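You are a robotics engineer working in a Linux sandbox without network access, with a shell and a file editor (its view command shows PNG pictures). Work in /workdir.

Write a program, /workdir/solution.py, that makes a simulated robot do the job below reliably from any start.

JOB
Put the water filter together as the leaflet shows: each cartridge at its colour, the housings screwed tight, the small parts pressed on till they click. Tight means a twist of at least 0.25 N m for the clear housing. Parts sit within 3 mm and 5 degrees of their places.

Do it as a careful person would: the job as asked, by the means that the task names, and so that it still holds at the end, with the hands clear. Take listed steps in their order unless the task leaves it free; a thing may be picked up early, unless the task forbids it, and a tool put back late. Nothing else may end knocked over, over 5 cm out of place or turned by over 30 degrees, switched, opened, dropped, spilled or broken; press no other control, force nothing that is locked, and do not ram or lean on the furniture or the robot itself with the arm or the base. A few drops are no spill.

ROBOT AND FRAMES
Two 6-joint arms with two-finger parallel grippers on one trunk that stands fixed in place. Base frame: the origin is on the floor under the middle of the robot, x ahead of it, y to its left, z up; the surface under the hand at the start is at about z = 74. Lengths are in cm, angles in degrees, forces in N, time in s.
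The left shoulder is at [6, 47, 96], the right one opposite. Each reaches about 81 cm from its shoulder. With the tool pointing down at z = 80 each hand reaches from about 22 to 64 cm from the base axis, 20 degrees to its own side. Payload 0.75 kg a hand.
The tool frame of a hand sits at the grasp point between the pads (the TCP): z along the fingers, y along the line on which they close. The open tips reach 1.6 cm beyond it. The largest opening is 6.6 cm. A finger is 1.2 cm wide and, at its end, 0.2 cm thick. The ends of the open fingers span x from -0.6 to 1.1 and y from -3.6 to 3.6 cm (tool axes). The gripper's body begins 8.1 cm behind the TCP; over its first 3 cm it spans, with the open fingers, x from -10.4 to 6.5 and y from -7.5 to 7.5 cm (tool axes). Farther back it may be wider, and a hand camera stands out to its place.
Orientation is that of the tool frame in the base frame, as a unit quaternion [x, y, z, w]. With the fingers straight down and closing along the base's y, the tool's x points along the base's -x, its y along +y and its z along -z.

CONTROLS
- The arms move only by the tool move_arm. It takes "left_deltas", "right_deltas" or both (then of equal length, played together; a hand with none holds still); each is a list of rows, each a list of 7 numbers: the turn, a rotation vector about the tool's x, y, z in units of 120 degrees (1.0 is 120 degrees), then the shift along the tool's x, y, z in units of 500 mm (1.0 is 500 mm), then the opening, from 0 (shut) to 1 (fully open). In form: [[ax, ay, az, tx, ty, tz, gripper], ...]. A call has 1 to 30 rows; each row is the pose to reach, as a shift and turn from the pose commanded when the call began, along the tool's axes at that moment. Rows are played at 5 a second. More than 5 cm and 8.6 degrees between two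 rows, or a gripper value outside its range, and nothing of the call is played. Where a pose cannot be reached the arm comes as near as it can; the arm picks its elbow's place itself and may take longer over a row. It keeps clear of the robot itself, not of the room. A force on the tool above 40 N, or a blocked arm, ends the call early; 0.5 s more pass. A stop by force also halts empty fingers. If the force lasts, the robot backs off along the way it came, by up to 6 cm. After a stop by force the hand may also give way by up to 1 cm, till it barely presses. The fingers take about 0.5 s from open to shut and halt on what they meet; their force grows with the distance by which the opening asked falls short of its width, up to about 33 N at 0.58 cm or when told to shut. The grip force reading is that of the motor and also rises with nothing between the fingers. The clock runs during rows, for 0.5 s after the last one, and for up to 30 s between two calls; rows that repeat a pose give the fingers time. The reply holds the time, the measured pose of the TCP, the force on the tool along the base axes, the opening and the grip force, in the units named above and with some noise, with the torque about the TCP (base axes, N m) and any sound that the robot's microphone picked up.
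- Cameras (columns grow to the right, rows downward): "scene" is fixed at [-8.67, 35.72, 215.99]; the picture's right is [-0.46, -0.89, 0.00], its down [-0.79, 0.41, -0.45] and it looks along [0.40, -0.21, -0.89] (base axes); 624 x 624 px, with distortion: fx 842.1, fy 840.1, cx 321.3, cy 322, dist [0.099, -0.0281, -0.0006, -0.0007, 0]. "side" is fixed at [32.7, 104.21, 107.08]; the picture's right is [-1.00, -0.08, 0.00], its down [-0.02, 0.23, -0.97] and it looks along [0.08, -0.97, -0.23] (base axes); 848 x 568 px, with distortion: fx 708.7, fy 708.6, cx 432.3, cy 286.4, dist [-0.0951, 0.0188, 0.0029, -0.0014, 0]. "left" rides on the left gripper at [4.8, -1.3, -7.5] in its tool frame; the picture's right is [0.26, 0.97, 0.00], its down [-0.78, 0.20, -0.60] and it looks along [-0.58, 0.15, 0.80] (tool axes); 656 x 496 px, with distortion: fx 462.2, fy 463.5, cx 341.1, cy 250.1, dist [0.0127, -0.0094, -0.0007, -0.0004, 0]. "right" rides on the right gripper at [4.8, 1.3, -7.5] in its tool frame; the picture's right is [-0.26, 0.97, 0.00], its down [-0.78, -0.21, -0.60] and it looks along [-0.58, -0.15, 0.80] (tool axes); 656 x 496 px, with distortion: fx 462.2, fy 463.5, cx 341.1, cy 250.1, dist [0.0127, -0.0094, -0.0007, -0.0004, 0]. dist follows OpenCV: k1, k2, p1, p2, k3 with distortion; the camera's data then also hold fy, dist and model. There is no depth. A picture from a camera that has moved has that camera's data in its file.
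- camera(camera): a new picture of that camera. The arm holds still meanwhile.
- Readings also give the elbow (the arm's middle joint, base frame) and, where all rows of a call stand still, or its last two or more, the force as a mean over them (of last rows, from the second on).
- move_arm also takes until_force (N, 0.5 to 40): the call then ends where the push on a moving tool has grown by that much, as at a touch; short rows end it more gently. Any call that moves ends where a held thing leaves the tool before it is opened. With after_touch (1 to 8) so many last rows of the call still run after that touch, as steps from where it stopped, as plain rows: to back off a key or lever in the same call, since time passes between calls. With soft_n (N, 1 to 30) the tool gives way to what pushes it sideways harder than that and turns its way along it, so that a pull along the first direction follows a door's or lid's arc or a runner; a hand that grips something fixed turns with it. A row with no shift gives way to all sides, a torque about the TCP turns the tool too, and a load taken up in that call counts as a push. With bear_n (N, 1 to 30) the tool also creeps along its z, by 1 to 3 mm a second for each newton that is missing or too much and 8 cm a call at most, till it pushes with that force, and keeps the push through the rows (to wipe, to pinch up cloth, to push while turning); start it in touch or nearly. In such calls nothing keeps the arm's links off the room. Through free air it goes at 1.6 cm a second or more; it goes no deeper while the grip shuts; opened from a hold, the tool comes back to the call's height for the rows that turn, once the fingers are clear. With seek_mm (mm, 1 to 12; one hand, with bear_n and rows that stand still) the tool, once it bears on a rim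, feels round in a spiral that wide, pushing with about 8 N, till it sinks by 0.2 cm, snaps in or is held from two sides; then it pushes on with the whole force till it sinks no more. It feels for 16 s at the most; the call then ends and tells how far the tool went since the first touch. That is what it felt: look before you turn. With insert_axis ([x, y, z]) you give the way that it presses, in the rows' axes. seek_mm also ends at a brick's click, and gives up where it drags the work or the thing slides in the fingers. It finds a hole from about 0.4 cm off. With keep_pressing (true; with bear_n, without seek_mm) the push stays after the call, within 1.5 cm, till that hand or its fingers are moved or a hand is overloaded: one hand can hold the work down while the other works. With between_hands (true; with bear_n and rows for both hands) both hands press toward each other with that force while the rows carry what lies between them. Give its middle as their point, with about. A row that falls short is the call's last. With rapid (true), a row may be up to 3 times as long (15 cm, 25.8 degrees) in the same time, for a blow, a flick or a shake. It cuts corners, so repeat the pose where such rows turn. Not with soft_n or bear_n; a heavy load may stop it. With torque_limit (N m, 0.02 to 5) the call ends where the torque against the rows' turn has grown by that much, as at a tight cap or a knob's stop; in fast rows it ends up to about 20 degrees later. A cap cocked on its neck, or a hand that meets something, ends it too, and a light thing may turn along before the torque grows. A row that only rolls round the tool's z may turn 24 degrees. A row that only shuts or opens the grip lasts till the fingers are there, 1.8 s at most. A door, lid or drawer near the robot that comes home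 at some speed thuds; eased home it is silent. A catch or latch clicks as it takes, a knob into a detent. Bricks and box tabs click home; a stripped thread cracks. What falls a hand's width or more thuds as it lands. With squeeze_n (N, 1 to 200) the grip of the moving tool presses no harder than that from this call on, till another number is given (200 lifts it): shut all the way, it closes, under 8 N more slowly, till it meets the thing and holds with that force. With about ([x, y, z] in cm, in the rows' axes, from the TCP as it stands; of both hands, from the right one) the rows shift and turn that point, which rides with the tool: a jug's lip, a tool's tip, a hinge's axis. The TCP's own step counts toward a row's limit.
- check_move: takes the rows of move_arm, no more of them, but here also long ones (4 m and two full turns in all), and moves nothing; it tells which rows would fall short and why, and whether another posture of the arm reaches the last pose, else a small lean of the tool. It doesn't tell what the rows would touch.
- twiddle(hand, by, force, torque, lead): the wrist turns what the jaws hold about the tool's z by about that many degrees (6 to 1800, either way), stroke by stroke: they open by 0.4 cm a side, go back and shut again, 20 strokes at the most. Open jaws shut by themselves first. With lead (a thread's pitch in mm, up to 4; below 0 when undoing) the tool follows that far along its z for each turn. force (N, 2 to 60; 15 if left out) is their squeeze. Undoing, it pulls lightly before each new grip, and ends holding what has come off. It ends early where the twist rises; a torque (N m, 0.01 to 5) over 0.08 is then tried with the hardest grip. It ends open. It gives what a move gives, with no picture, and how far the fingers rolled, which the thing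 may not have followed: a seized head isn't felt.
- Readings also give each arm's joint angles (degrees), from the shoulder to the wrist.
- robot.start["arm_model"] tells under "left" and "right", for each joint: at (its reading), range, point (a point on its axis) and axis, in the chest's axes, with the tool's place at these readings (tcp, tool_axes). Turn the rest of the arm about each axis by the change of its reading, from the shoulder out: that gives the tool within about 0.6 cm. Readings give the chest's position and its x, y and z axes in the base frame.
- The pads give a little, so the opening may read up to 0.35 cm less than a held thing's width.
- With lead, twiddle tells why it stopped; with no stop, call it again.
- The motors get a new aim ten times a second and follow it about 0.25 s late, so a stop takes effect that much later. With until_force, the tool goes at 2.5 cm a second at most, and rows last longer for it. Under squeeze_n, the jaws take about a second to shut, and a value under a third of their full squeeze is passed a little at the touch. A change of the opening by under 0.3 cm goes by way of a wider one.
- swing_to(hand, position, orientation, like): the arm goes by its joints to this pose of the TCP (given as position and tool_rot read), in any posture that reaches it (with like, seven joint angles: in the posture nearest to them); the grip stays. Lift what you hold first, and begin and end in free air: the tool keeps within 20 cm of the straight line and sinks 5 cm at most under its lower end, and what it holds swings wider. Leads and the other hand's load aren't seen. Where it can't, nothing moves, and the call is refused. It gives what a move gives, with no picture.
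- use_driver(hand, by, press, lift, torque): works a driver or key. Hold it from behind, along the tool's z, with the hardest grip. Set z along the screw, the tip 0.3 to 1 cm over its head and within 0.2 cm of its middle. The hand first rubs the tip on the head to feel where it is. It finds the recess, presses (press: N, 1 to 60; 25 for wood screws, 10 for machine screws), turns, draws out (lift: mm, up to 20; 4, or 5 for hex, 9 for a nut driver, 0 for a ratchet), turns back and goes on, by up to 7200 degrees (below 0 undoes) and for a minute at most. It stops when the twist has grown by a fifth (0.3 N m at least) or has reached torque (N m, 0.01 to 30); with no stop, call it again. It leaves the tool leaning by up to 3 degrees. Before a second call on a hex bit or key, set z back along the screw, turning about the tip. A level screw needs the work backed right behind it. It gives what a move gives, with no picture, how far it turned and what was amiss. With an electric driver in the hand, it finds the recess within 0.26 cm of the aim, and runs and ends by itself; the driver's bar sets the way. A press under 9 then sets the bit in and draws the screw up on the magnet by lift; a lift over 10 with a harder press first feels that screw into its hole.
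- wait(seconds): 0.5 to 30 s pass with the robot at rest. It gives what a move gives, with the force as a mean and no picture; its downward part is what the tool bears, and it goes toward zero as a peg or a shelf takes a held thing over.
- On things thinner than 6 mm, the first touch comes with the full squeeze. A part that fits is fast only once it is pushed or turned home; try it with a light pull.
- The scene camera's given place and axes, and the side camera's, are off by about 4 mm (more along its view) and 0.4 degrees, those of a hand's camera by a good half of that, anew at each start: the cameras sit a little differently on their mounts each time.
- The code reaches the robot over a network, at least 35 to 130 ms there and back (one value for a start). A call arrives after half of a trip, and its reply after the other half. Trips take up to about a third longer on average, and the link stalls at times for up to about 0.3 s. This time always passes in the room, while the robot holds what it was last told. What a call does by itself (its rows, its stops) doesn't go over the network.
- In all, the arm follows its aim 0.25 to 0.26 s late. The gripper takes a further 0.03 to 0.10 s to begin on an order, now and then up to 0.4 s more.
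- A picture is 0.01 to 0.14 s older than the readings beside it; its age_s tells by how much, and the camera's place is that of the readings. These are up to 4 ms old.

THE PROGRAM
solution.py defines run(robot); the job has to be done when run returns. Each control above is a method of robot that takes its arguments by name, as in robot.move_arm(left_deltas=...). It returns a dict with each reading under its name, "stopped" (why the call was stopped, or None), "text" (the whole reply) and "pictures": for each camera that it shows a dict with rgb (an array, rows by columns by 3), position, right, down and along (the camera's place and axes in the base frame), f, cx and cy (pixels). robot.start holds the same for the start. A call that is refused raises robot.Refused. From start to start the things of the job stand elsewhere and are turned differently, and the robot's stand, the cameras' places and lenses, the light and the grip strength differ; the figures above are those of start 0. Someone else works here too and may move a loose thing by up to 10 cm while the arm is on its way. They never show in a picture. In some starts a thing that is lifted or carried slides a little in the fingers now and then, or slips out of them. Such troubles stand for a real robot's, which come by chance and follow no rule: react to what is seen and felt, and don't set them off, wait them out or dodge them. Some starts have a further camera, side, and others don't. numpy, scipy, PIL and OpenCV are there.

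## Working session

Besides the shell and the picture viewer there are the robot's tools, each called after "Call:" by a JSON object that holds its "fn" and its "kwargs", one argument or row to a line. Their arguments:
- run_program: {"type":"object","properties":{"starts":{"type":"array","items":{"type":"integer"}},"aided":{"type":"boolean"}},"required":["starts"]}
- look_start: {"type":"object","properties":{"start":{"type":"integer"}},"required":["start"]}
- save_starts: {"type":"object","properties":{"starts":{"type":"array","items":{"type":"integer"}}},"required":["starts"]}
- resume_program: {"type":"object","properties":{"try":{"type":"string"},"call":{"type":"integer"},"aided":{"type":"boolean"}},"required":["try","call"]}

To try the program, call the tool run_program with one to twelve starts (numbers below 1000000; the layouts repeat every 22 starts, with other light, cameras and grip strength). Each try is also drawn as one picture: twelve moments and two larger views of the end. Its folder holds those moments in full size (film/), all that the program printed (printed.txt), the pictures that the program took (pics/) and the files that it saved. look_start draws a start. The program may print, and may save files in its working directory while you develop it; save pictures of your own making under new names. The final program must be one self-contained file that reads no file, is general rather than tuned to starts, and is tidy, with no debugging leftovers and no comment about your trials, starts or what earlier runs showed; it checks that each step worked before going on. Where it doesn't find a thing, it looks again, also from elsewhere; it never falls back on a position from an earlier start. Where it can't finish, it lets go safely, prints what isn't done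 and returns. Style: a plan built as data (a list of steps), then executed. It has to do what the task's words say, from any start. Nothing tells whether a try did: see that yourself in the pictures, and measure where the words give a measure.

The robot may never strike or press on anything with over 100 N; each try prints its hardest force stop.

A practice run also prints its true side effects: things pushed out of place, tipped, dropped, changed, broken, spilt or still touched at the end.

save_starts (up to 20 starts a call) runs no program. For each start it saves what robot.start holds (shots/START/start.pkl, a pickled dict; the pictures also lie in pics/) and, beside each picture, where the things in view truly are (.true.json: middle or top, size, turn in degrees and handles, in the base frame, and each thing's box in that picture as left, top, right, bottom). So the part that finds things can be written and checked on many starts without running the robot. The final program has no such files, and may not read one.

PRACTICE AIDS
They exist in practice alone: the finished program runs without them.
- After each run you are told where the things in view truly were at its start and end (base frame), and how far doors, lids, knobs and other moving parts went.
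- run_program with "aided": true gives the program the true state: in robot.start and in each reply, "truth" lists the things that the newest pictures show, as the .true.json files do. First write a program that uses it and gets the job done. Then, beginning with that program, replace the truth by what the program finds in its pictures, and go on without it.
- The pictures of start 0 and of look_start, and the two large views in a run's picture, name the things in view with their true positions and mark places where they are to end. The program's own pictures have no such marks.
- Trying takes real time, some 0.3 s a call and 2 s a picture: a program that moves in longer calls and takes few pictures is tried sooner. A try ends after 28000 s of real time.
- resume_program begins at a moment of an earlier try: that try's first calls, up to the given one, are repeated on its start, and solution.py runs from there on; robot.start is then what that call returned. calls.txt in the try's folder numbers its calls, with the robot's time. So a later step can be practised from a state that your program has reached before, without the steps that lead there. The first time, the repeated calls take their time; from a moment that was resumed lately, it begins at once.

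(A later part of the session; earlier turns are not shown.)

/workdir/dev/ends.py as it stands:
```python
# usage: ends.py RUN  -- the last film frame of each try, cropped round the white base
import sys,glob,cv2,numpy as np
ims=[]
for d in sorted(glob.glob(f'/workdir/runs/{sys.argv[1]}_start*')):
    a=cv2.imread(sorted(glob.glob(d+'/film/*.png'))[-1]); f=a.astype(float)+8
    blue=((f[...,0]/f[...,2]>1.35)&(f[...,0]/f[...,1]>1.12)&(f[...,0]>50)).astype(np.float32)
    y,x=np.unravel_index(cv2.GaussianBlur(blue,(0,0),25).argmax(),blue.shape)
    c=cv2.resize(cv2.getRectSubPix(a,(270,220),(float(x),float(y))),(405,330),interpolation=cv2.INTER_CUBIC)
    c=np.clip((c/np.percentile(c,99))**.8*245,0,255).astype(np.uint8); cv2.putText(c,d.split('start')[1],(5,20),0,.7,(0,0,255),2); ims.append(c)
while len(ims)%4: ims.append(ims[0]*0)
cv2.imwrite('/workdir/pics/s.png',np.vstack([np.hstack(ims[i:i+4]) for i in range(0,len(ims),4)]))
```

Call:
{"fn": "run_program", "kwargs": {
  "starts": [320,321,322,323,324,325,326,327,328,329],
  "aided": false
}}

```text
start 320: the program ran to its end; ended at 1786 s after 1053 calls; force stops 0; side effects: none; picture: runs/044_start320/film.png
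truly, at the start (base frame, cm): filter base middle [61.1, 6.4, 76.7], turned -93.0 degrees; red seal middle [41.9, 38.2, 75.8], turned 97.0 degrees; sediment cartridge middle [39.2, 29.1, 77.9], turned -38.0 degrees; blue end cap middle [35.2, 1.3, 75.1], turned 146.0 degrees; red seal middle [50.8, 39.2, 75.8], turned 97.0 degrees; carbon cartridge middle [58.8, 29.1, 77.9], turned 83.0 degrees; blue end cap middle [41.9, -3.0, 75.1], turned -78.0 degrees; red seal middle [59.8, 40.3, 75.8], turned 97.0 degrees; mineral cartridge middle [78.9, 27.3, 77.9], turned 97.0 degrees; blue end cap middle [43.0, 2.7, 75.1], turned 6.0 degrees; clear housing middle [42.3, -20.0, 78.8], turned -139.0 degrees; clear housing middle [56.8, -17.5, 78.8], turned -20.0 degrees; clear housing middle [70.1, -19.2, 78.8], turned -106.0 degrees; swan neck spout middle [59.9, -30.2, 81.8], turned -93.0 degrees; flow knob middle [30.9, -19.1, 75.2], turned 46.0 degrees; green inlet elbow middle [42.1, 19.4, 75.5], turned 149.0 degrees
truly, at the end (base frame, cm): filter base middle [59.7, 8.4, 76.7], turned -95.0 degrees; red seal middle [63.3, 20.0, 77.8], turned -178.0 degrees; sediment cartridge middle [63.3, 20.1, 81.5], turned -143.0 degrees; blue end cap middle [61.6, 3.2, 85.7], turned 84.0 degrees; red seal middle [62.5, 11.6, 77.8], turned -35.0 degrees; carbon cartridge middle [62.5, 11.7, 81.5], turned 100.0 degrees; blue end cap middle [62.5, 11.7, 85.7], turned -72.0 degrees; red seal middle [61.7, 3.2, 77.8], turned -10.0 degrees; mineral cartridge middle [61.7, 3.2, 81.5], turned 102.0 degrees; blue end cap middle [63.3, 20.1, 85.7], turned 31.0 degrees; clear housing middle [61.7, 3.1, 82.8], turned 123.0 degrees; clear housing middle [63.4, 20.1, 82.8], turned -155.0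 degrees; clear housing middle [62.5, 11.6, 82.8], turned 32.0 degrees; swan neck spout middle [61.3, -7.7, 85.4], turned -94.0 degrees; flow knob middle [54.5, -4.7, 78.9], turned -69.0 degrees; green inlet elbow middle [56.6, 24.3, 79.2], turned -95.0 degrees
Trying again: the arm was stopped.

start 321: the program ran to its end; ended at 1847 s after 1104 calls; force stops 0; side effects: none; picture: runs/044_start321/film.png
truly, at the start (base frame, cm): filter base middle [57.6, 1.2, 76.7], turned -94.0 degrees; red seal middle [50.8, 35.0, 75.8], turned 94.0 degrees; sediment cartridge middle [36.0, 21.6, 77.9], turned 9.0 degrees; blue end cap middle [41.1, 28.7, 75.1], turned -47.0 degrees; red seal middle [59.7, 35.7, 75.8], turned 94.0 degrees; carbon cartridge middle [44.4, 22.1, 77.9], turned 92.0 degrees; blue end cap middle [35.8, -9.2, 75.1], turned 166.0 degrees; red seal middle [68.7, 36.3, 75.8], turned 94.0 degrees; mineral cartridge middle [64.8, 23.3, 77.9], turned 74.0 degrees; blue end cap middle [34.3, 9.6, 75.1], turned 130.0 degrees; clear housing middle [45.3, -22.0, 78.8], turned 69.0 degrees; clear housing middle [53.9, -23.2, 78.8], turned 93.0 degrees; clear housing middle [62.2, -25.2, 78.8], turned 105.0 degrees; swan neck spout middle [52.9, -33.7, 81.8], turned 6.0 degrees; flow knob middle [67.8, -35.0, 75.2], turned 112.0 degrees; green inlet elbow middle [37.0, -28.0, 75.5], turned -175.0 degrees
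truly, at the end (base frame, cm): filter base middle [57.6, 1.3, 76.7], turned -94.0 degrees; red seal middle [60.3, 4.6, 77.8], turned 166.0 degrees; sediment cartridge middle [61.0, 13.0, 81.5], turned 125.0 degrees; blue end cap middle [60.5, 4.6, 85.7], turned 36.0 degrees; red seal middle [59.7, -3.8, 77.8], turned -98.0 degrees; carbon cartridge middle [60.4, 4.6, 81.5], turned -152.0 degrees; blue end cap middle [59.8, -3.9, 85.7], turned -111.0 degrees; red seal middle [61.0, 13.0, 77.8], turned 119.0 degrees; mineral cartridge middle [59.8, -3.9, 81.5], turned 88.0 degrees; blue end cap middle [61.1, 13.0, 85.7], turned -116.0 degrees; clear housing middle [60.3, 4.6, 82.8], turned 143.0 degrees; clear housing middle [59.7, -3.9, 82.8], turned -178.0 degrees; clear housing middle [61.0, 13.1, 82.8], turned -155.0 degrees; swan neck spout middle [59.4, -14.7, 85.4], turned -94.0 degrees; flow knob middle [52.6, -11.9, 78.9], turned 168.0 degrees; green inlet elbow middle [54.2, 17.2, 79.2], turned -95.0 degrees
Trying again: the blue end cap is not where it was.

start 322: the program ran to its end; ended at 1843 s after 1115 calls; force stops 0; side effects: none; picture: runs/044_start322/film.png
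truly, at the start (base frame, cm): filter base middle [61.1, -12.0, 76.7], turned -91.0 degrees; red seal middle [47.1, 29.6, 75.8], turned 73.0 degrees; sediment cartridge middle [45.6, 13.8, 77.9], turned 91.0 degrees; blue end cap middle [27.5, 21.6, 75.1], turned 122.0 degrees; red seal middle [55.7, 27.0, 75.8], turned 73.0 degrees; carbon cartridge middle [52.8, 10.2, 77.9], turned 74.0 degrees; blue end cap middle [33.7, 8.5, 75.1], turned -135.0 degrees; red seal middle [64.3, 24.3, 75.8], turned 73.0 degrees; mineral cartridge middle [60.1, 12.9, 77.9], turned 47.0 degrees; blue end cap middle [33.0, -9.6, 75.1], turned 110.0 degrees; clear housing middle [41.8, -31.1, 78.8], turned 74.0 degrees; clear housing middle [57.8, -34.3, 78.8], turned 180.0 degrees; clear housing middle [74.2, -39.8, 78.8], turned 3.0 degrees; swan neck spout middle [47.2, -48.5, 81.8], turned -143.0 degrees; flow knob middle [39.4, -11.7, 75.2], turned 6.0 degrees; green inlet elbow middle [67.5, -34.1, 75.5], turned 165.0 degrees
truly, at the end (base frame, cm): filter base middle [57.5, -13.7, 76.7], turned -87.0 degrees; red seal middle [59.9, -10.1, 77.8], turned -25.0 degrees; sediment cartridge middle [59.5, -1.6, 81.5], turned -5.0 degrees; blue end cap middle [59.9, -10.1, 85.7], turned 95.0 degrees; red seal middle [59.4, -1.7, 77.8], turned 152.0 degrees; carbon cartridge middle [59.9, -10.1, 81.5], turned -3.0 degrees; blue end cap middle [60.2, -18.6, 85.7], turned -131.0 degrees; red seal middle [60.2, -18.6, 77.8], turned -102.0 degrees; mineral cartridge middle [60.2, -18.6, 81.5], turned -61.0 degrees; blue end cap middle [59.5, -1.6, 85.7], turned -19.0 degrees; clear housing middle [59.8, -10.1, 82.8], turned -31.0 degrees; clear housing middle [59.5, -1.6, 82.8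], turned 118.0 degrees; clear housing middle [60.2, -18.6, 82.8], turned 7.0 degrees; swan neck spout middle [61.2, -29.4, 85.4], turned -87.0 degrees; flow knob middle [54.1, -27.4, 78.9], turned -141.0 degrees; green inlet elbow middle [52.2, 1.7, 79.2], turned -88.0 degrees

start 323: the program ran to its end; ended at 1687 s after 1005 calls; force stops 0; side effects: none; picture: runs/044_start323/film.png
truly, at the start (base frame, cm): filter base middle [56.6, -0.9, 76.7], turned -92.0 degrees; red seal middle [54.4, 37.1, 75.8], turned 93.0 degrees; sediment cartridge middle [39.8, 26.7, 77.9], turned 116.0 degrees; blue end cap middle [46.7, 29.6, 75.1], turned -38.0 degrees; red seal middle [63.3, 37.7, 75.8], turned 93.0 degrees; carbon cartridge middle [64.7, 25.1, 77.9], turned 72.0 degrees; blue end cap middle [41.5, -4.8, 75.1], turned -35.0 degrees; red seal middle [72.3, 38.2, 75.8], turned 93.0 degrees; mineral cartridge middle [67.7, 13.2, 77.9], turned -93.0 degrees; blue end cap middle [41.5, 2.3, 75.1], turned 166.0 degrees; clear housing middle [36.9, -19.1, 78.8], turned 124.0 degrees; clear housing middle [59.3, -27.6, 78.8], turned -38.0 degrees; clear housing middle [69.5, -27.1, 78.8], turned 12.0 degrees; swan neck spout middle [37.8, -30.3, 81.8], turned -158.0 degrees; flow knob middle [45.6, -20.4, 75.2], turned -23.0 degrees; green inlet elbow middle [32.3, 7.3, 75.5], turned 96.0 degrees
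truly, at the end (base frame, cm): filter base middle [56.6, -1.0, 76.7], turned -92.0 degrees; red seal middle [59.4, 10.9, 77.8], turned 96.0 degrees; sediment cartridge middle [59.5, 11.0, 81.5], turned 5.0 degrees; blue end cap middle [59.2, 2.5, 85.7], turned -159.0 degrees; red seal middle [59.1, 2.5, 77.8], turned 134.0 degrees; carbon cartridge middle [59.2, 2.5, 81.5], turned -10.0 degrees; blue end cap middle [59.5, 11.0, 85.7], turned -18.0 degrees; red seal middle [58.9, -6.0, 77.8], turned 162.0 degrees; mineral cartridge middle [59.0, -6.0, 81.5], turned -64.0 degrees; blue end cap middle [59.0, -6.0, 85.7], turned 165.0 degrees; clear housing middle [59.2, 2.5, 82.8], turned 145.0 degrees; clear housing middle [58.9, -6.0, 82.8], turned 53.0 degrees; clear housing middle [59.5, 11.0, 82.8], turned 47.0 degrees; swan neck spout middle [59.0, -16.9, 85.4], turned -92.0 degrees; flow knob middle [52.1, -14.3, 78.9], turned 36.0 degrees; green inlet elbow middle [52.5, 14.8, 79.2], turned -91.0 degrees
Trying again: the arm was stopped.
Trying again: the clear housing is not where it was.

start 324: the program ran to its end; ended at 2811 s after 1311 calls; force stops 0; side effects: none; picture: runs/044_start324/film.png
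truly, at the start (base frame, cm): filter base middle [59.1, -9.6, 76.7], turned -97.0 degrees; red seal middle [45.0, 23.4, 75.8], turned 91.0 degrees; sediment cartridge middle [50.9, 15.4, 77.9], turned 81.0 degrees; blue end cap middle [55.1, 31.6, 75.1], turned 145.0 degrees; red seal middle [54.0, 23.5, 75.8], turned 91.0 degrees; carbon cartridge middle [63.8, 13.0, 77.9], turned 97.0 degrees; blue end cap middle [33.9, 16.4, 75.1], turned -38.0 degrees; red seal middle [63.0, 23.6, 75.8], turned 91.0 degrees; mineral cartridge middle [73.5, 17.7, 77.9], turned 159.0 degrees; blue end cap middle [33.6, -6.7, 75.1], turned 131.0 degrees; clear housing middle [39.5, -22.5, 78.8], turned -109.0 degrees; clear housing middle [50.5, -37.9, 78.8], turned 5.0 degrees; clear housing middle [64.0, -36.8, 78.8], turned -15.0 degrees; swan neck spout middle [25.2, -36.2, 81.8], turned 172.0 degrees; flow knob middle [42.9, 15.8, 75.2], turned 161.0 degrees; green inlet elbow middle [43.3, -34.1, 75.5], turned -145.0 degrees
truly, at the end (base frame, cm): filter base middle [58.1, -9.1, 76.7], turned -93.0 degrees; red seal middle [60.3, -14.3, 77.8], turned 20.0 degrees; sediment cartridge middle [61.3, 2.7, 81.5], turned 63.0 degrees; blue end cap middle [60.4, -14.3, 85.7], turned -48.0 degrees; red seal middle [60.8, -5.8, 77.8], turned 98.0 degrees; carbon cartridge middle [60.8, -5.8, 81.5], turned -66.0 degrees; blue end cap middle [61.4, 2.7, 85.7], turned 80.0 degrees; red seal middle [61.2, 2.7, 77.8], turned 135.0 degrees; mineral cartridge middle [60.4, -14.2, 81.5], turned -29.0 degrees; blue end cap middle [60.9, -5.8, 85.7], turned -141.0 degrees; clear housing middle [61.3, 2.7, 82.8], turned -13.0 degrees; clear housing middle [60.8, -5.7, 82.8], turned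 150.0 degrees; clear housing middle [60.3, -14.2, 82.8], turned 5.0 degrees; swan neck spout middle [60.2, -25.1, 85.4], turned -93.0 degrees; flow knob middle [53.3, -22.3, 78.9], turned -139.0 degrees; green inlet elbow middle [54.4, 6.7, 79.2], turned -93.0 degrees
Trying again: the arm was stopped.
Trying again: the arm was stopped.
Trying again: the arm was stopped.
Trying again: the chrome spout is not where it was.

start 325: the program ran to its end; ended at 1811 s after 1141 calls; force stops 0; side effects: none; picture: runs/044_start325/film.png
truly, at the start (base frame, cm): filter base middle [58.5, 8.7, 76.7], turned -94.0 degrees; red seal middle [40.2, 45.9, 75.8], turned 90.0 degrees; sediment cartridge middle [28.5, 22.1, 77.9], turned -48.0 degrees; blue end cap middle [36.5, 5.5, 75.1], turned -154.0 degrees; red seal middle [49.2, 46.0, 75.8], turned 90.0 degrees; carbon cartridge middle [47.0, 32.3, 77.9], turned -34.0 degrees; blue end cap middle [45.0, 4.4, 75.1], turned 9.0 degrees; red seal middle [58.2, 46.0, 75.8], turned 90.0 degrees; mineral cartridge middle [60.2, 32.8, 77.9], turned -52.0 degrees; blue end cap middle [26.7, 29.0, 75.1], turned 6.0 degrees; clear housing middle [29.4, -7.7, 78.8], turned -161.0 degrees; clear housing middle [41.9, -9.9, 78.8], turned -119.0 degrees; clear housing middle [66.7, -18.0, 78.8], turned -110.0 degrees; swan neck spout middle [41.2, -30.0, 81.8], turned 123.0 degrees; flow knob middle [49.6, -25.2, 75.2], turned -161.0 degrees; green inlet elbow middle [36.5, 18.5, 75.5], turned 80.0 degrees
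truly, at the end (base frame, cm): filter base middle [58.6, 8.5, 76.7], turned -94.0 degrees; red seal middle [61.3, 11.9, 77.8], turned -41.0 degrees; sediment cartridge middle [61.8, 20.4, 81.5], turned -131.0 degrees; blue end cap middle [61.3, 12.0, 85.7], turned -47.0 degrees; red seal middle [60.8, 3.4, 77.8], turned 167.0 degrees; carbon cartridge middle [61.3, 11.9, 81.5], turned -168.0 degrees; blue end cap middle [60.8, 3.5, 85.7], turned 95.0 degrees; red seal middle [61.8, 20.3, 77.8], turned 176.0 degrees; mineral cartridge middle [60.8, 3.5, 81.5], turned -142.0 degrees; blue end cap middle [61.8, 20.4, 85.7], turned 103.0 degrees; clear housing middle [61.4, 11.9, 82.8], turned -141.0 degrees; clear housing middle [60.8, 3.4, 82.8], turned -68.0 degrees; clear housing middle [61.9, 20.3, 82.8], turned -42.0 degrees; swan neck spout middle [60.6, -7.5, 85.4], turned -96.0 degrees; flow knob middle [53.8, -4.7, 78.9], turned -26.0 degrees; green inlet elbow middle [55.0, 24.4, 79.2], turned -94.0 degrees
Trying again: the blue end cap is not where it was.

start 326: the program ran to its end; ended at 1852 s after 1055 calls; force stops 0; side effects: none; picture: runs/044_start326/film.png
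truly, at the start (base frame, cm): filter base middle [56.1, -13.5, 76.7], turned -89.0 degrees; red seal middle [56.2, 19.5, 75.8], turned 116.0 degrees; sediment cartridge middle [34.9, 3.1, 77.9], turned -108.0 degrees; blue end cap middle [29.8, 13.9, 75.1], turned 90.0 degrees; red seal middle [64.3, 23.4, 75.8], turned 116.0 degrees; carbon cartridge middle [44.0, 12.2, 77.9], turned 123.0 degrees; blue end cap middle [37.3, -7.3, 75.1], turned 126.0 degrees; red seal middle [72.4, 27.4, 75.8], turned 116.0 degrees; mineral cartridge middle [57.3, 9.0, 77.9], turned 167.0 degrees; blue end cap middle [26.4, -0.6, 75.1], turned -171.0 degrees; clear housing middle [40.0, -44.1, 78.8], turned -34.0 degrees; clear housing middle [50.4, -37.0, 78.8], turned 78.0 degrees; clear housing middle [71.8, -41.0, 78.8], turned -58.0 degrees; swan neck spout middle [39.4, -22.4, 81.8], turned 92.0 degrees; flow knob middle [62.5, -48.2, 75.2], turned -35.0 degrees; green inlet elbow middle [62.3, -36.8, 75.5], turned -19.0 degrees
truly, at the end (base frame, cm): filter base middle [56.3, -13.3, 76.7], turned -90.0 degrees; red seal middle [58.7, -18.2, 77.8], turned 134.0 degrees; sediment cartridge middle [58.8, -1.3, 81.5], turned -49.0 degrees; blue end cap middle [58.7, -9.9, 85.7], turned 49.0 degrees; red seal middle [58.8, -1.4, 77.8], turned 166.0 degrees; carbon cartridge middle [58.8, -9.9, 81.5], turned 83.0 degrees; blue end cap middle [58.8, -1.3, 85.7], turned -146.0 degrees; red seal middle [58.7, -9.8, 77.8], turned -2.0 degrees; mineral cartridge middle [58.8, -18.3, 81.5], turned -124.0 degrees; blue end cap middle [58.8, -18.3, 85.7], turned 17.0 degrees; clear housing middle [58.8, -18.3, 82.8], turned 136.0 degrees; clear housing middle [58.8, -9.8,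 82.8], turned -160.0 degrees; clear housing middle [58.8, -1.3, 82.8], turned -14.0 degrees; swan neck spout middle [59.2, -29.1, 85.4], turned -90.0 degrees; flow knob middle [52.2, -26.8, 78.9], turned 176.0 degrees; green inlet elbow middle [51.7, 2.3, 79.2], turned -90.0 degrees
Trying again: the arm was stopped.
Trying again: there is no clear way.
Trying again: the arm was stopped.

start 327: the program ran to its end; ended at 1714 s after 1018 calls; force stops 0; side effects: none; picture: runs/044_start327/film.png
truly, at the start (base frame, cm): filter base middle [58.9, 10.1, 76.7], turned -90.0 degrees; red seal middle [55.6, 45.3, 75.8], turned 90.0 degrees; sediment cartridge middle [33.7, 23.0, 77.9], turned 128.0 degrees; blue end cap middle [36.0, 10.3, 75.1], turned 101.0 degrees; red seal middle [64.6, 45.2, 75.8], turned 90.0 degrees; carbon cartridge middle [42.0, 33.5, 77.9], turned 2.0 degrees; blue end cap middle [47.0, 6.5, 75.5], turned 93.0 degrees; red seal middle [73.6, 45.2, 75.8], turned 90.0 degrees; mineral cartridge middle [63.6, 34.5, 77.9], turned 85.0 degrees; blue end cap middle [32.4, -0.9, 75.1], turned 70.0 degrees; clear housing middle [36.5, -17.8, 78.8], turned -26.0 degrees; clear housing middle [55.1, -17.0, 78.8], turned 3.0 degrees; clear housing middle [63.1, -19.3, 78.8], turned 82.0 degrees; swan neck spout middle [39.6, -28.6, 81.8], turned 100.0 degrees; flow knob middle [42.4, 22.8, 75.2], turned -82.0 degrees; green inlet elbow middle [46.9, 0.2, 75.5], turned -77.0 degrees
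truly, at the end (base frame, cm): filter base middle [58.9, 9.9, 76.7], turned -90.0 degrees; red seal middle [61.4, 5.0, 77.8], turned 156.0 degrees; sediment cartridge middle [61.4, 22.0, 81.5], turned 37.0 degrees; blue end cap middle [61.3, 5.0, 85.7], turned 10.0 degrees; red seal middle [61.4, 13.4, 77.8], turned 119.0 degrees; carbon cartridge middle [61.4, 13.5, 81.5], turned -129.0 degrees; blue end cap middle [61.3, 13.5, 85.7], turned 103.0 degrees; red seal middle [61.4, 21.9, 77.8], turned 58.0 degrees; mineral cartridge middle [61.4, 5.0, 81.5], turned -15.0 degrees; blue end cap middle [61.3, 22.0, 85.7], turned 99.0 degrees; clear housing middle [61.4, 4.9, 82.8], turned -12.0 degrees; clear housing middle [61.4, 13.4, 82.8], turned 44.0 degrees; clear housing middle [61.4, 21.9, 82.8], turned 144.0 degrees; swan neck spout middle [61.9, -5.9, 85.4], turned -90.0 degrees; flow knob middle [54.9, -3.5, 78.9], turned 168.0 degrees; green inlet elbow middle [54.4, 25.6, 79.2], turned -90.0 degrees
Trying again: there is no clear way.
Trying again: there is no clear way.
Trying again: there is no clear way.

start 328: the program ran to its end; ended at 2039 s after 1281 calls; force stops 0; side effects: none; picture: runs/044_start328/film.png
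truly, at the start (base frame, cm): filter base middle [59.4, -12.2, 76.7], turned -94.0 degrees; red seal middle [50.5, 27.6, 75.8], turned 81.0 degrees; sediment cartridge middle [38.0, 9.6, 77.9], turned 93.0 degrees; blue end cap middle [35.8, 2.1, 75.1], turned 112.0 degrees; red seal middle [59.4, 26.3, 75.8], turned 81.0 degrees; carbon cartridge middle [47.8, 12.3, 77.9], turned -133.0 degrees; blue end cap middle [34.9, 22.7, 75.1], turned 77.0 degrees; red seal middle [68.3, 24.9, 75.8], turned 81.0 degrees; mineral cartridge middle [65.9, 9.5, 77.9], turned 6.0 degrees; blue end cap middle [45.8, -24.1, 75.1], turned 97.0 degrees; clear housing middle [31.4, -34.5, 78.8], turned 172.0 degrees; clear housing middle [42.7, -31.6, 78.8], turned -150.0 degrees; clear housing middle [76.7, -35.1, 78.8], turned -153.0 degrees; swan neck spout middle [59.7, -49.0, 81.8], turned 168.0 degrees; flow knob middle [45.1, -15.2, 75.2], turned -120.0 degrees; green inlet elbow middle [33.9, -17.1, 75.5], turned -140.0 degrees
truly, at the end (base frame, cm): filter base middle [56.0, -13.6, 76.7], turned -91.0 degrees; red seal middle [58.5, -10.1, 77.8], turned 120.0 degrees; sediment cartridge middle [58.7, -1.6, 81.5], turned 89.0 degrees; blue end cap middle [58.6, -1.6, 85.7], turned 171.0 degrees; red seal middle [58.7, -1.6, 77.8], turned 120.0 degrees; carbon cartridge middle [58.5, -10.1, 81.5], turned 165.0 degrees; blue end cap middle [58.4, -18.5, 85.7], turned -124.0 degrees; red seal middle [58.4, -18.7, 77.8], turned -157.0 degrees; mineral cartridge middle [58.3, -18.6, 81.5], turned -174.0 degrees; blue end cap middle [58.5, -10.1, 85.7], turned -164.0 degrees; clear housing middle [58.4, -18.6, 82.8], turned -108.0 degrees; clear housing middle [58.5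, -10.1, 82.8], turned -48.0 degrees; clear housing middle [58.7, -1.6, 82.8], turned -142.0 degrees; swan neck spout middle [58.7, -29.5, 85.4], turned -91.0 degrees; flow knob middle [51.7, -27.0, 78.9], turned -71.0 degrees; green inlet elbow middle [51.6, 2.1, 79.2], turned -91.0 degrees
Trying again: the housing does not come tight.

start 329: the program ran to its end; ended at 2009 s after 1110 calls; force stops 0; side effects: none; picture: runs/044_start329/film.png
truly, at the start (base frame, cm): filter base middle [57.3, 9.0, 76.7], turned -90.0 degrees; red seal middle [39.9, 44.0, 75.8], turned 97.0 degrees; sediment cartridge middle [25.1, 23.0, 77.9], turned 100.0 degrees; blue end cap middle [33.4, 24.5, 75.1], turned -40.0 degrees; red seal middle [48.8, 45.1, 75.8], turned 97.0 degrees; carbon cartridge middle [53.0, 33.9, 77.9], turned 79.0 degrees; blue end cap middle [44.5, -3.7, 75.1], turned -144.0 degrees; red seal middle [57.8, 46.1, 75.8], turned 97.0 degrees; mineral cartridge middle [74.3, 32.6, 77.9], turned 2.0 degrees; blue end cap middle [43.9, 5.1, 75.1], turned -132.0 degrees; clear housing middle [44.1, -18.8, 78.8], turned 6.0 degrees; clear housing middle [54.0, -13.9, 78.8], turned 82.0 degrees; clear housing middle [65.9, -19.2, 78.8], turned -47.0 degrees; swan neck spout middle [52.8, -25.7, 81.8], turned 74.0 degrees; flow knob middle [35.3, 4.4, 75.2], turned -50.0 degrees; green inlet elbow middle [34.5, -25.1, 75.5], turned -151.0 degrees
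truly, at the end (base frame, cm): filter base middle [57.3, 8.8, 76.7], turned -90.0 degrees; red seal middle [59.8, 20.7, 77.8], turned 164.0 degrees; sediment cartridge middle [59.8, 20.8, 81.5], turned -140.0 degrees; blue end cap middle [59.7, 20.8, 85.7], turned 93.0 degrees; red seal middle [59.8, 12.2, 77.8], turned 167.0 degrees; carbon cartridge middle [59.8, 12.3, 81.5], turned -171.0 degrees; blue end cap middle [59.7, 3.9, 85.7], turned -123.0 degrees; red seal middle [59.8, 3.8, 77.8], turned 159.0 degrees; mineral cartridge middle [59.8, 3.8, 81.5], turned -8.0 degrees; blue end cap middle [59.7, 12.3, 85.7], turned -112.0 degrees; clear housing middle [59.8, 20.8, 82.8], turned 156.0 degrees; clear housing middle [59.8, 3.8, 82.8], turned 155.0 degrees; clear housing middle [59.8, 12.3, 82.8], turned 154.0 degrees; swan neck spout middle [60.4, -7.1, 85.4], turned -89.0 degrees; flow knob middle [53.3, -4.8, 78.9], turned -68.0 degrees; green inlet elbow middle [52.7, 24.3, 79.2], turned -90.0 degrees
Trying again: the blue end cap is not where it was.
Trying again: the arm was stopped.
Trying again: the arm was stopped.
Trying again: the chrome spout sits amiss.
```

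```bash
cd /workdir; cmp solution.py keep/clean_044.py && echo same; python dev/ends.py 044; for s in 320 321 322 323 324 325 326 327 328 329; do echo -n "$s: "; awk '{if($4=="move_arm"||$4=="swing_to"){n++} else {if(n>=16) printf "%d@%d ",n,$1; n=0}} END{print ""}' runs/044_start$s/calls.txt; done; cat /tmp/chk.py
```

```text
same
320: 38@481 38@522 43@568 33@687 33@723 28@754 28@850 28@881 33@917 
321: 38@483 38@524 38@565 38@648 38@689 28@720 28@814 33@850 28@881 
322: 38@602 38@643 28@674 28@739 28@770 28@801 28@868 28@899 28@930 
323: 38@465 38@506 28@537 28@610 28@641 28@672 28@798 28@829 28@860 
324: 53@642 53@698 43@744 33@817 33@853 28@884 28@955 28@986 28@1017 
325: 43@414 43@460 38@501 33@576 33@612 28@643 28@739 33@775 28@806 
326: 38@483 38@524 33@560 28@629 28@660 23@686 28@790 28@821 23@847 
327: 43@417 43@463 38@504 28@599 28@630 23@656 28@752 28@783 23@809 
328: 38@552 38@593 33@629 28@698 28@729 28@760 28@830 28@861 23@887 19@981 
329: 38@465 38@506 28@537 28@637 28@668 23@694 28@790 28@821 23@847 
import numpy as np
# base x y turn | seals | cartridges (sediment, carbon, mineral) | caps | housings | spout x y turn | knob | elbow x y turn
D={310:"58.4 14.5 99|55.2 19.0 58.0 2.3 56.6 10.7|57.9 2.2 56.6 10.6 55.2 19.0|56.6 10.6 55.3 19.0 57.9 2.2|57.9 2.3 56.5 10.7 55.1 19.1|52.9 29.7 98|60.2 28.5|65.5 -0.1 100",
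311:"55.3 13.4 98|53.3 9.6 52.2 17.9 54.4 1.2|54.5 1.1 53.3 9.6 52.2 18.0|53.4 9.5 52.2 17.9 54.5 1.1|54.4 1.2 52.1 18.0 53.3 9.6|50.1 28.7 100|57.5 27.3|61.9 -1.5 99",
312:"56.6 8.8 -90|59.1 20.7 59.1 3.8 59.1 12.3|59.1 20.8 59.1 12.4 59.1 3.9|59.0 12.4 59.1 3.8 59.0 20.9|59.1 12.3 59.1 3.8 59.1 20.8|59.6 -7.0 -90|52.6 -4.7|52.0 24.4 -91",
313:"56.2 12.8 103|56.4 0.6 52.7 17.1 54.6 8.9|56.4 0.6 54.6 8.9 52.7 17.1|56.4 0.6 52.8 17.1 54.7 8.8|56.4 0.6 54.5 8.9 52.7 17.2|49.8 27.6 103|57.2 26.9|64.1 -1.4 103",
314:"59.4 7.1 -97|62.3 10.3 63.3 18.7 61.3 1.9|63.3 18.7 62.3 10.4 61.3 2.0|61.2 1.9 63.3 18.7 62.2 10.4|61.3 1.9 62.3 10.3 63.3 18.8|60.5 -8.9 -98|53.9 -5.8|56.7 23.2 -97",
315:"57.8 -15.6 -88|60.2 -12.1 59.9 -3.6 60.5 -20.6|60.0 -3.6 60.3 -12.0 60.5 -20.6|60.3 -12.0 60.6 -20.6 60.1 -3.6|60.2 -12.0 59.9 -3.5 60.4 -20.5|61.3 -31.3 -89|54.2 -29.2|52.7 -0.1 -89",
316:"59.7 8.8 -87|61.5 20.9 62.5 4.0 61.9 12.5|61.4 21.0 62.0 12.5 62.5 4.1|61.4 20.9 62.4 4.1 61.9 12.6|62.5 4.0 62.0 12.5 61.5 21.0|63.6 -6.8 -88|56.5 -4.9|54.2 24.1 -88",
317:"59.7 -14.8 -85|61.0 -2.6 62.6 -19.6 61.9 -11.1|61.1 -2.7 61.9 -11.1 62.7 -19.6|61.2 -2.7 62.0 -11.1 62.7 -19.6|62.6 -19.5 61.1 -2.6 61.9 -11.1|64.1 -30.3 -84|56.9 -28.6|53.7 0.3 -86",
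318:"57.6 9.7 -94|61.0 21.4 59.8 4.5 60.3 13.0|61.0 21.5 60.4 13.0 59.7 4.6|60.4 13.0 59.7 4.6 61.0 21.4|60.4 13.0 59.8 4.5 61.1 21.4|59.5 -6.4 -92|52.6 -3.5|54.3 25.6 -95",
319:"63.7 17.0 -97|65.5 11.7 67.6 28.5 66.5 20.1|67.6 28.6 66.5 20.2 65.5 11.8|67.6 28.5 65.4 11.7 66.5 20.2|65.5 11.7 66.6 20.1 67.7 28.5|64.6 0.9 -96|57.9 4.1|61.1 33.0 -98"}
S=np.array([-12+2.5j,-3.5+2.5j,5+2.5j]); rows=[]
for s,t in D.items():
    g=[np.array(x.split(),float) for x in t.split('|')]; b=g[0][0]+1j*g[0][1]; u=np.exp(1j*np.radians(g[0][2]))
    loc=lambda v:(v[0::2]+1j*v[1::2]-b)/u
    e=[np.abs(loc(g[k])[:,None]-S).min(1).max() for k in (1,3,4)]+[np.abs(loc(g[2])-S).max()]
    o=[loc(g[k][:2])[0] for k in (5,6,7)]; rows.append(o)
    print(s,'seal/cap/housing/cartridge mm',np.round(np.array(e)*10,1),np.round(o,2),'turns',g[5][2]-g[0][2],g[7][2]-g[0][2])
o=np.array(rows); print('spread mm',np.round(np.abs(o-o.mean(0)).max(0)*10,1))
```

View /workdir/pics/s.png

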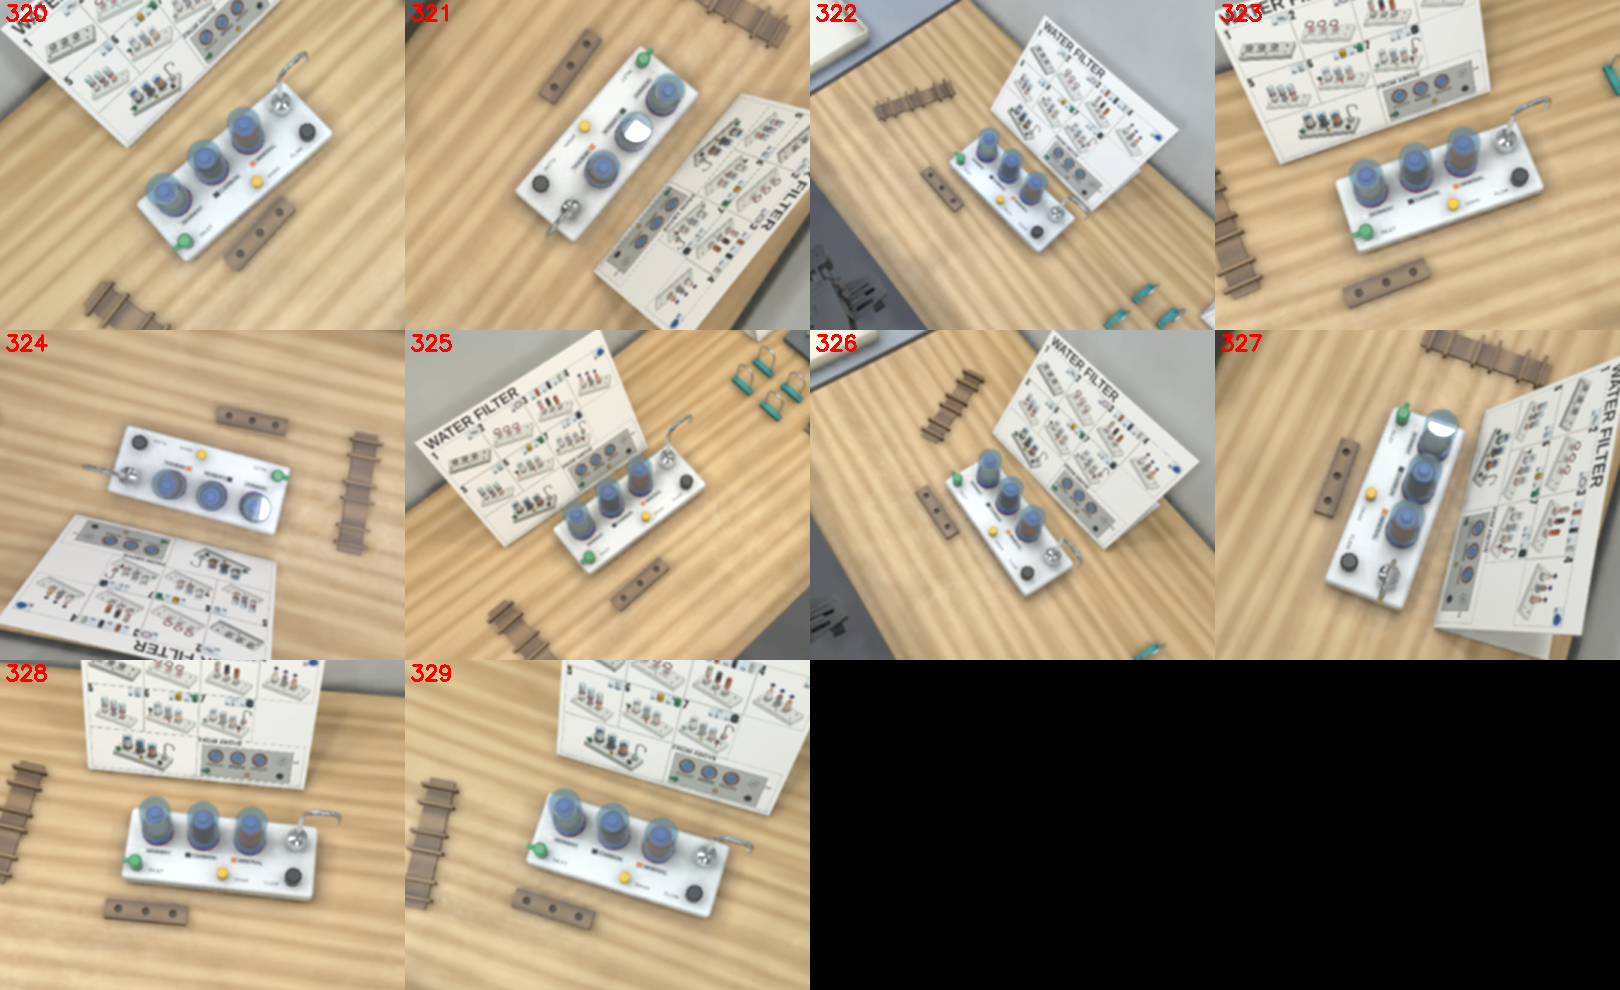

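```bash
cd /workdir; ls runs/044_start320 | head -30; for s in 320 321 322 323 324 325 326 327 328 329; do echo "== $s"; cat runs/044_start$s/printed.txt; done; sed -n 1,20p runs/044_start320/calls.txt
```

```text
calls.txt
film
film.png
pics
printed.txt
solution.py
== 320
Trying again: the arm was stopped.
== 321
Trying again: the blue end cap is not where it was.
== 322
== 323
Trying again: the arm was stopped.
Trying again: the clear housing is not where it was.
== 324
Trying again: the arm was stopped.
Trying again: the arm was stopped.
Trying again: the arm was stopped.
Trying again: the chrome spout is not where it was.
== 325
Trying again: the blue end cap is not where it was.
== 326
Trying again: the arm was stopped.
Trying again: there is no clear way.
Trying again: the arm was stopped.
== 327
Trying again: there is no clear way.
Trying again: there is no clear way.
Trying again: there is no clear way.
== 328
Trying again: the housing does not come tight.
== 329
Trying again: the blue end cap is not where it was.
Trying again: the arm was stopped.
Trying again: the arm was stopped.
Trying again: the chrome spout sits amiss.
1 1.5 s swing_to
2 3.1 s swing_to
3 3.2 s camera
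4 4.4 s move_arm
5 6.8 s move_arm
6 6.9 s camera
7 8.9 s move_arm
8 9.0 s camera
9 11.2 s move_arm
10 11.3 s camera
11 13.3 s move_arm
12 13.4 s camera
13 16.2 s move_arm
14 16.3 s camera
15 18.8 s move_arm
16 18.8 s camera
17 21.3 s move_arm
18 21.4 s camera
19 23.8 s move_arm
20 23.9 s camera
```

```bash
cd /workdir; grep -n "the arm was stopped" -B25 -A8 solution.py | sed -n 1,120p; grep -n "Trying again" -B30 -A25 solution.py; ls runs/044_start320/pics | head -20; ls runs/044_start320/pics | wc -l
```

```text
224-        """Joint readings that run evenly from one posture to another."""
225-        marks = np.linspace(0, 1, 2 + int(np.abs(q1 - q0).max() / 4))
226-        poses = [forward(self.hand, q0 + (q1 - q0) * t) for t in marks]
227-        least = np.abs(q1 - q0).max() / (len(marks) - 1) / (1.8 * turn) + 1e-6
228-        cost = [max(norm(b[0] - a[0]) / step, norm(turn_of(a[1].T @ b[1])) / turn, least)
229-                for a, b in itertools.pairwise(poses)]
230-        done = np.r_[0, np.cumsum(cost)]
231-        count = int(np.ceil(done[-1]))
232-        return [q0 + (q1 - q0) * t for t in np.interp(np.arange(1, count + 1) / count * done[-1], done, marks)]
233-
234-    def error(self, p, R):
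235-        here, turned = self.pose
236-        return p - here, turn_of(R @ turned.T)
237-
238-    def settle(self, p, R, across=0.09, height=0.2, tries=4):
239-        """Corrects the pose in free air till it is within the tolerances."""
240-        q = self.solve(p, R)
241-        for _ in range(tries):
242-            shift, turn = self.error(p, R)
243-            if q is None or norm(shift[:2]) < across and abs(shift[2]) < height and norm(turn) < 1.0:
244-                return
245-            miss = q - self.q
246-            self.bias = np.clip(self.bias + 0.5 * miss, -0.8, 0.8)
247-            self.way = np.where(np.abs(miss) > 0.1, np.sign(miss), self.way)
248-            if not self.send([self.aim_for(q, self.way)] * 2):
249:                raise Trouble("the arm was stopped")
250-
251-    def lead(self, q, force):
252-        """The lead of the joints' aims with which the tool pushes with this force."""
253-        torques = jacobian(self.hand, q + self.offset)[:3].T @ np.asarray(force, float) / 100
254-        return np.degrees(torques / JOINT_STIFFNESS)
255-
256-    def press(self, q, force):
257-        """Presses down with a force, with the joints aimed at q."""
--
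1736-    return [(shoulder(hand) + out * heading(way) + 5 * UP, tool_rot(way, tilt))
1737-            for out, tilt, ways in ((19, -8, bearings), (36, 0, bearings[::-1])) for way in ways]
1738-
1739-
1740-class Lookout:
1741-    """Moves the arms clear of things, one at a time, and keeps the picture of the room up to date."""
1742-
1743-    def __init__(self, robot):
1744-        self.robot, self.room = robot, None
1745-        self.arms = [Arm(robot, hand) for hand in HANDS]
1746-        self.cameras = {arm: HandCamera(arm) for arm in self.arms}
1747-        self.arm = self.arms[0]  # the one that may be out over the table
1748-        self.measured_by = None  # the arm whose camera last measured the base
1749-        self.part = self.held = None  # the part in the hand, and its pose in the tool frame
1750-        self.scene_shift, self.scene_white = np.zeros(3), None
1751-        self.doubted = []
1752-
1753-    def reach(self, pose):
1754-        q = self.arm.solve(*pose)
1755-        if q is None:
1756-            raise Trouble("a pose is out of reach")
1757-        return q
1758-
1759-    def follow(self, path):
1760-        if not self.arm.follow(path, rest=1):
1761:            raise Trouble("the arm was stopped")
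1762-
1763-    def travel(self, q):
1764-        if np.abs(q - self.arm.q).max() > 1:
1765-            load, self.arm.bias = placed(self.part.shape, self.held) if self.part else NOTHING, np.zeros(6)
1766-            self.follow(route(self.arm, q, self.room.points(), self.room.floor, load))
1767-
1768-    def glide(self, pose, step=1.5):
1769-        path = self.arm.line(self.arm.pose, pose, step)
2371-    """The leaflet's steps in its order; within a step the sockets that are hardest to reach come first."""
2372-    sockets = sorted(SOCKETS, key=lambda at: -reach_to(room.base[0] + room.base[1] @ [*at, 0]))
2373-    return ([Step("seal", "red", at, 0) for at in sockets]
2374-            + [Step("cartridge", colours[SOCKETS.index(at)], at, 0) for at in sockets]
2375-            + [Step("end cap", "blue", at, 0) for at in sockets]
2376-            + [Step("housing", "clear", at, 0) for at in sockets]
2377-            + [Step("elbow", "green", POSTS["elbow"], 180), Step("drain cap", "yellow", POSTS["drain cap"], 0),
2378-               Step("knob", "black", POSTS["knob"], 0), Step("spout", "chrome", POSTS["spout"], 0)])
2379-
2380-
2381-def shut_in(arms, room, plan):
2382-    """The steps whose posts no hand could reach once the parts before them are on, wherever the base were slid."""
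2383-    room, found = copy.deepcopy(room), []
2384-    for step in plan:
2385-        if step.kind in POSTS and seat_cost(arms, room, step) == np.inf:
2386-            found += [step] * bool(Pull(arms, room, [wrist_need(arms, room, step)]).missed > 3)
2387-        part = next(part for part in room.parts if (part.kind, part.colour) == step[:2] and not part.seat)
2388-        part.pose, part.step, part.seat = None, step, (np.r_[step.at, SEATS[step.kind].end], rot_z(step.yaw))
2389-    return found
2390-
2391-
2392-def persist(fitter, action, tries=12):
2393-    """Runs an action, and again after each trouble."""
2394-    fitter.doubted = []
2395-    for attempt in range(tries):
2396-        try:
2397-            if attempt and fitter.room:
2398-                fitter.recover()
2399-            return action()
2400-        except (Trouble, fitter.robot.Refused, ValueError) as trouble:
2401:            print(f"Trying again: {trouble}.")
2402-    raise Trouble("it failed too often")
2403-
2404-
2405-def run(robot):
2406-    fitter, plan, done = Fitter(robot), [], []
2407-    try:
2408-        colours = persist(fitter, fitter.survey, 3)
2409-        plan = make_plan(fitter.room, colours)
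2410-        persist(fitter, fitter.draw_base_near)
2411-        early = shut_in(fitter.arms, fitter.room, plan)
2412-        for step in early:
2413-            print(f"The {step.kind} goes on early: the housings will shut its post in.")
2414-        for step in early + [step for step in plan if step not in early]:
2415-            persist(fitter, functools.partial(fitter.fit_after, step, done))
2416-            done.append(step)
2417-        persist(fitter, fitter.park)
2418-    except Trouble as trouble:
2419-        left = [f"{step.colour} {step.kind}" for step in plan if step not in done or not fitter.room.fitted(step)]
2420-        print(f"Giving up: {trouble}. Not done:", ", ".join(left or ["parking the arm" if plan else "all"]))
2421-        if fitter.room:
2422-            with contextlib.suppress(Trouble):
2423-                persist(fitter, fitter.leave_off, 4)
000_left.json
000_left.png
000_right.json
000_right.png
000_scene.json
000_scene.png
000_side.json
000_side.png
003_scene.json
003_scene.png
006_left.json
006_left.png
009_left.json
009_left.png
011_left.json
011_left.png
013_left.json
013_left.png
016_left.json
016_left.png
500
```

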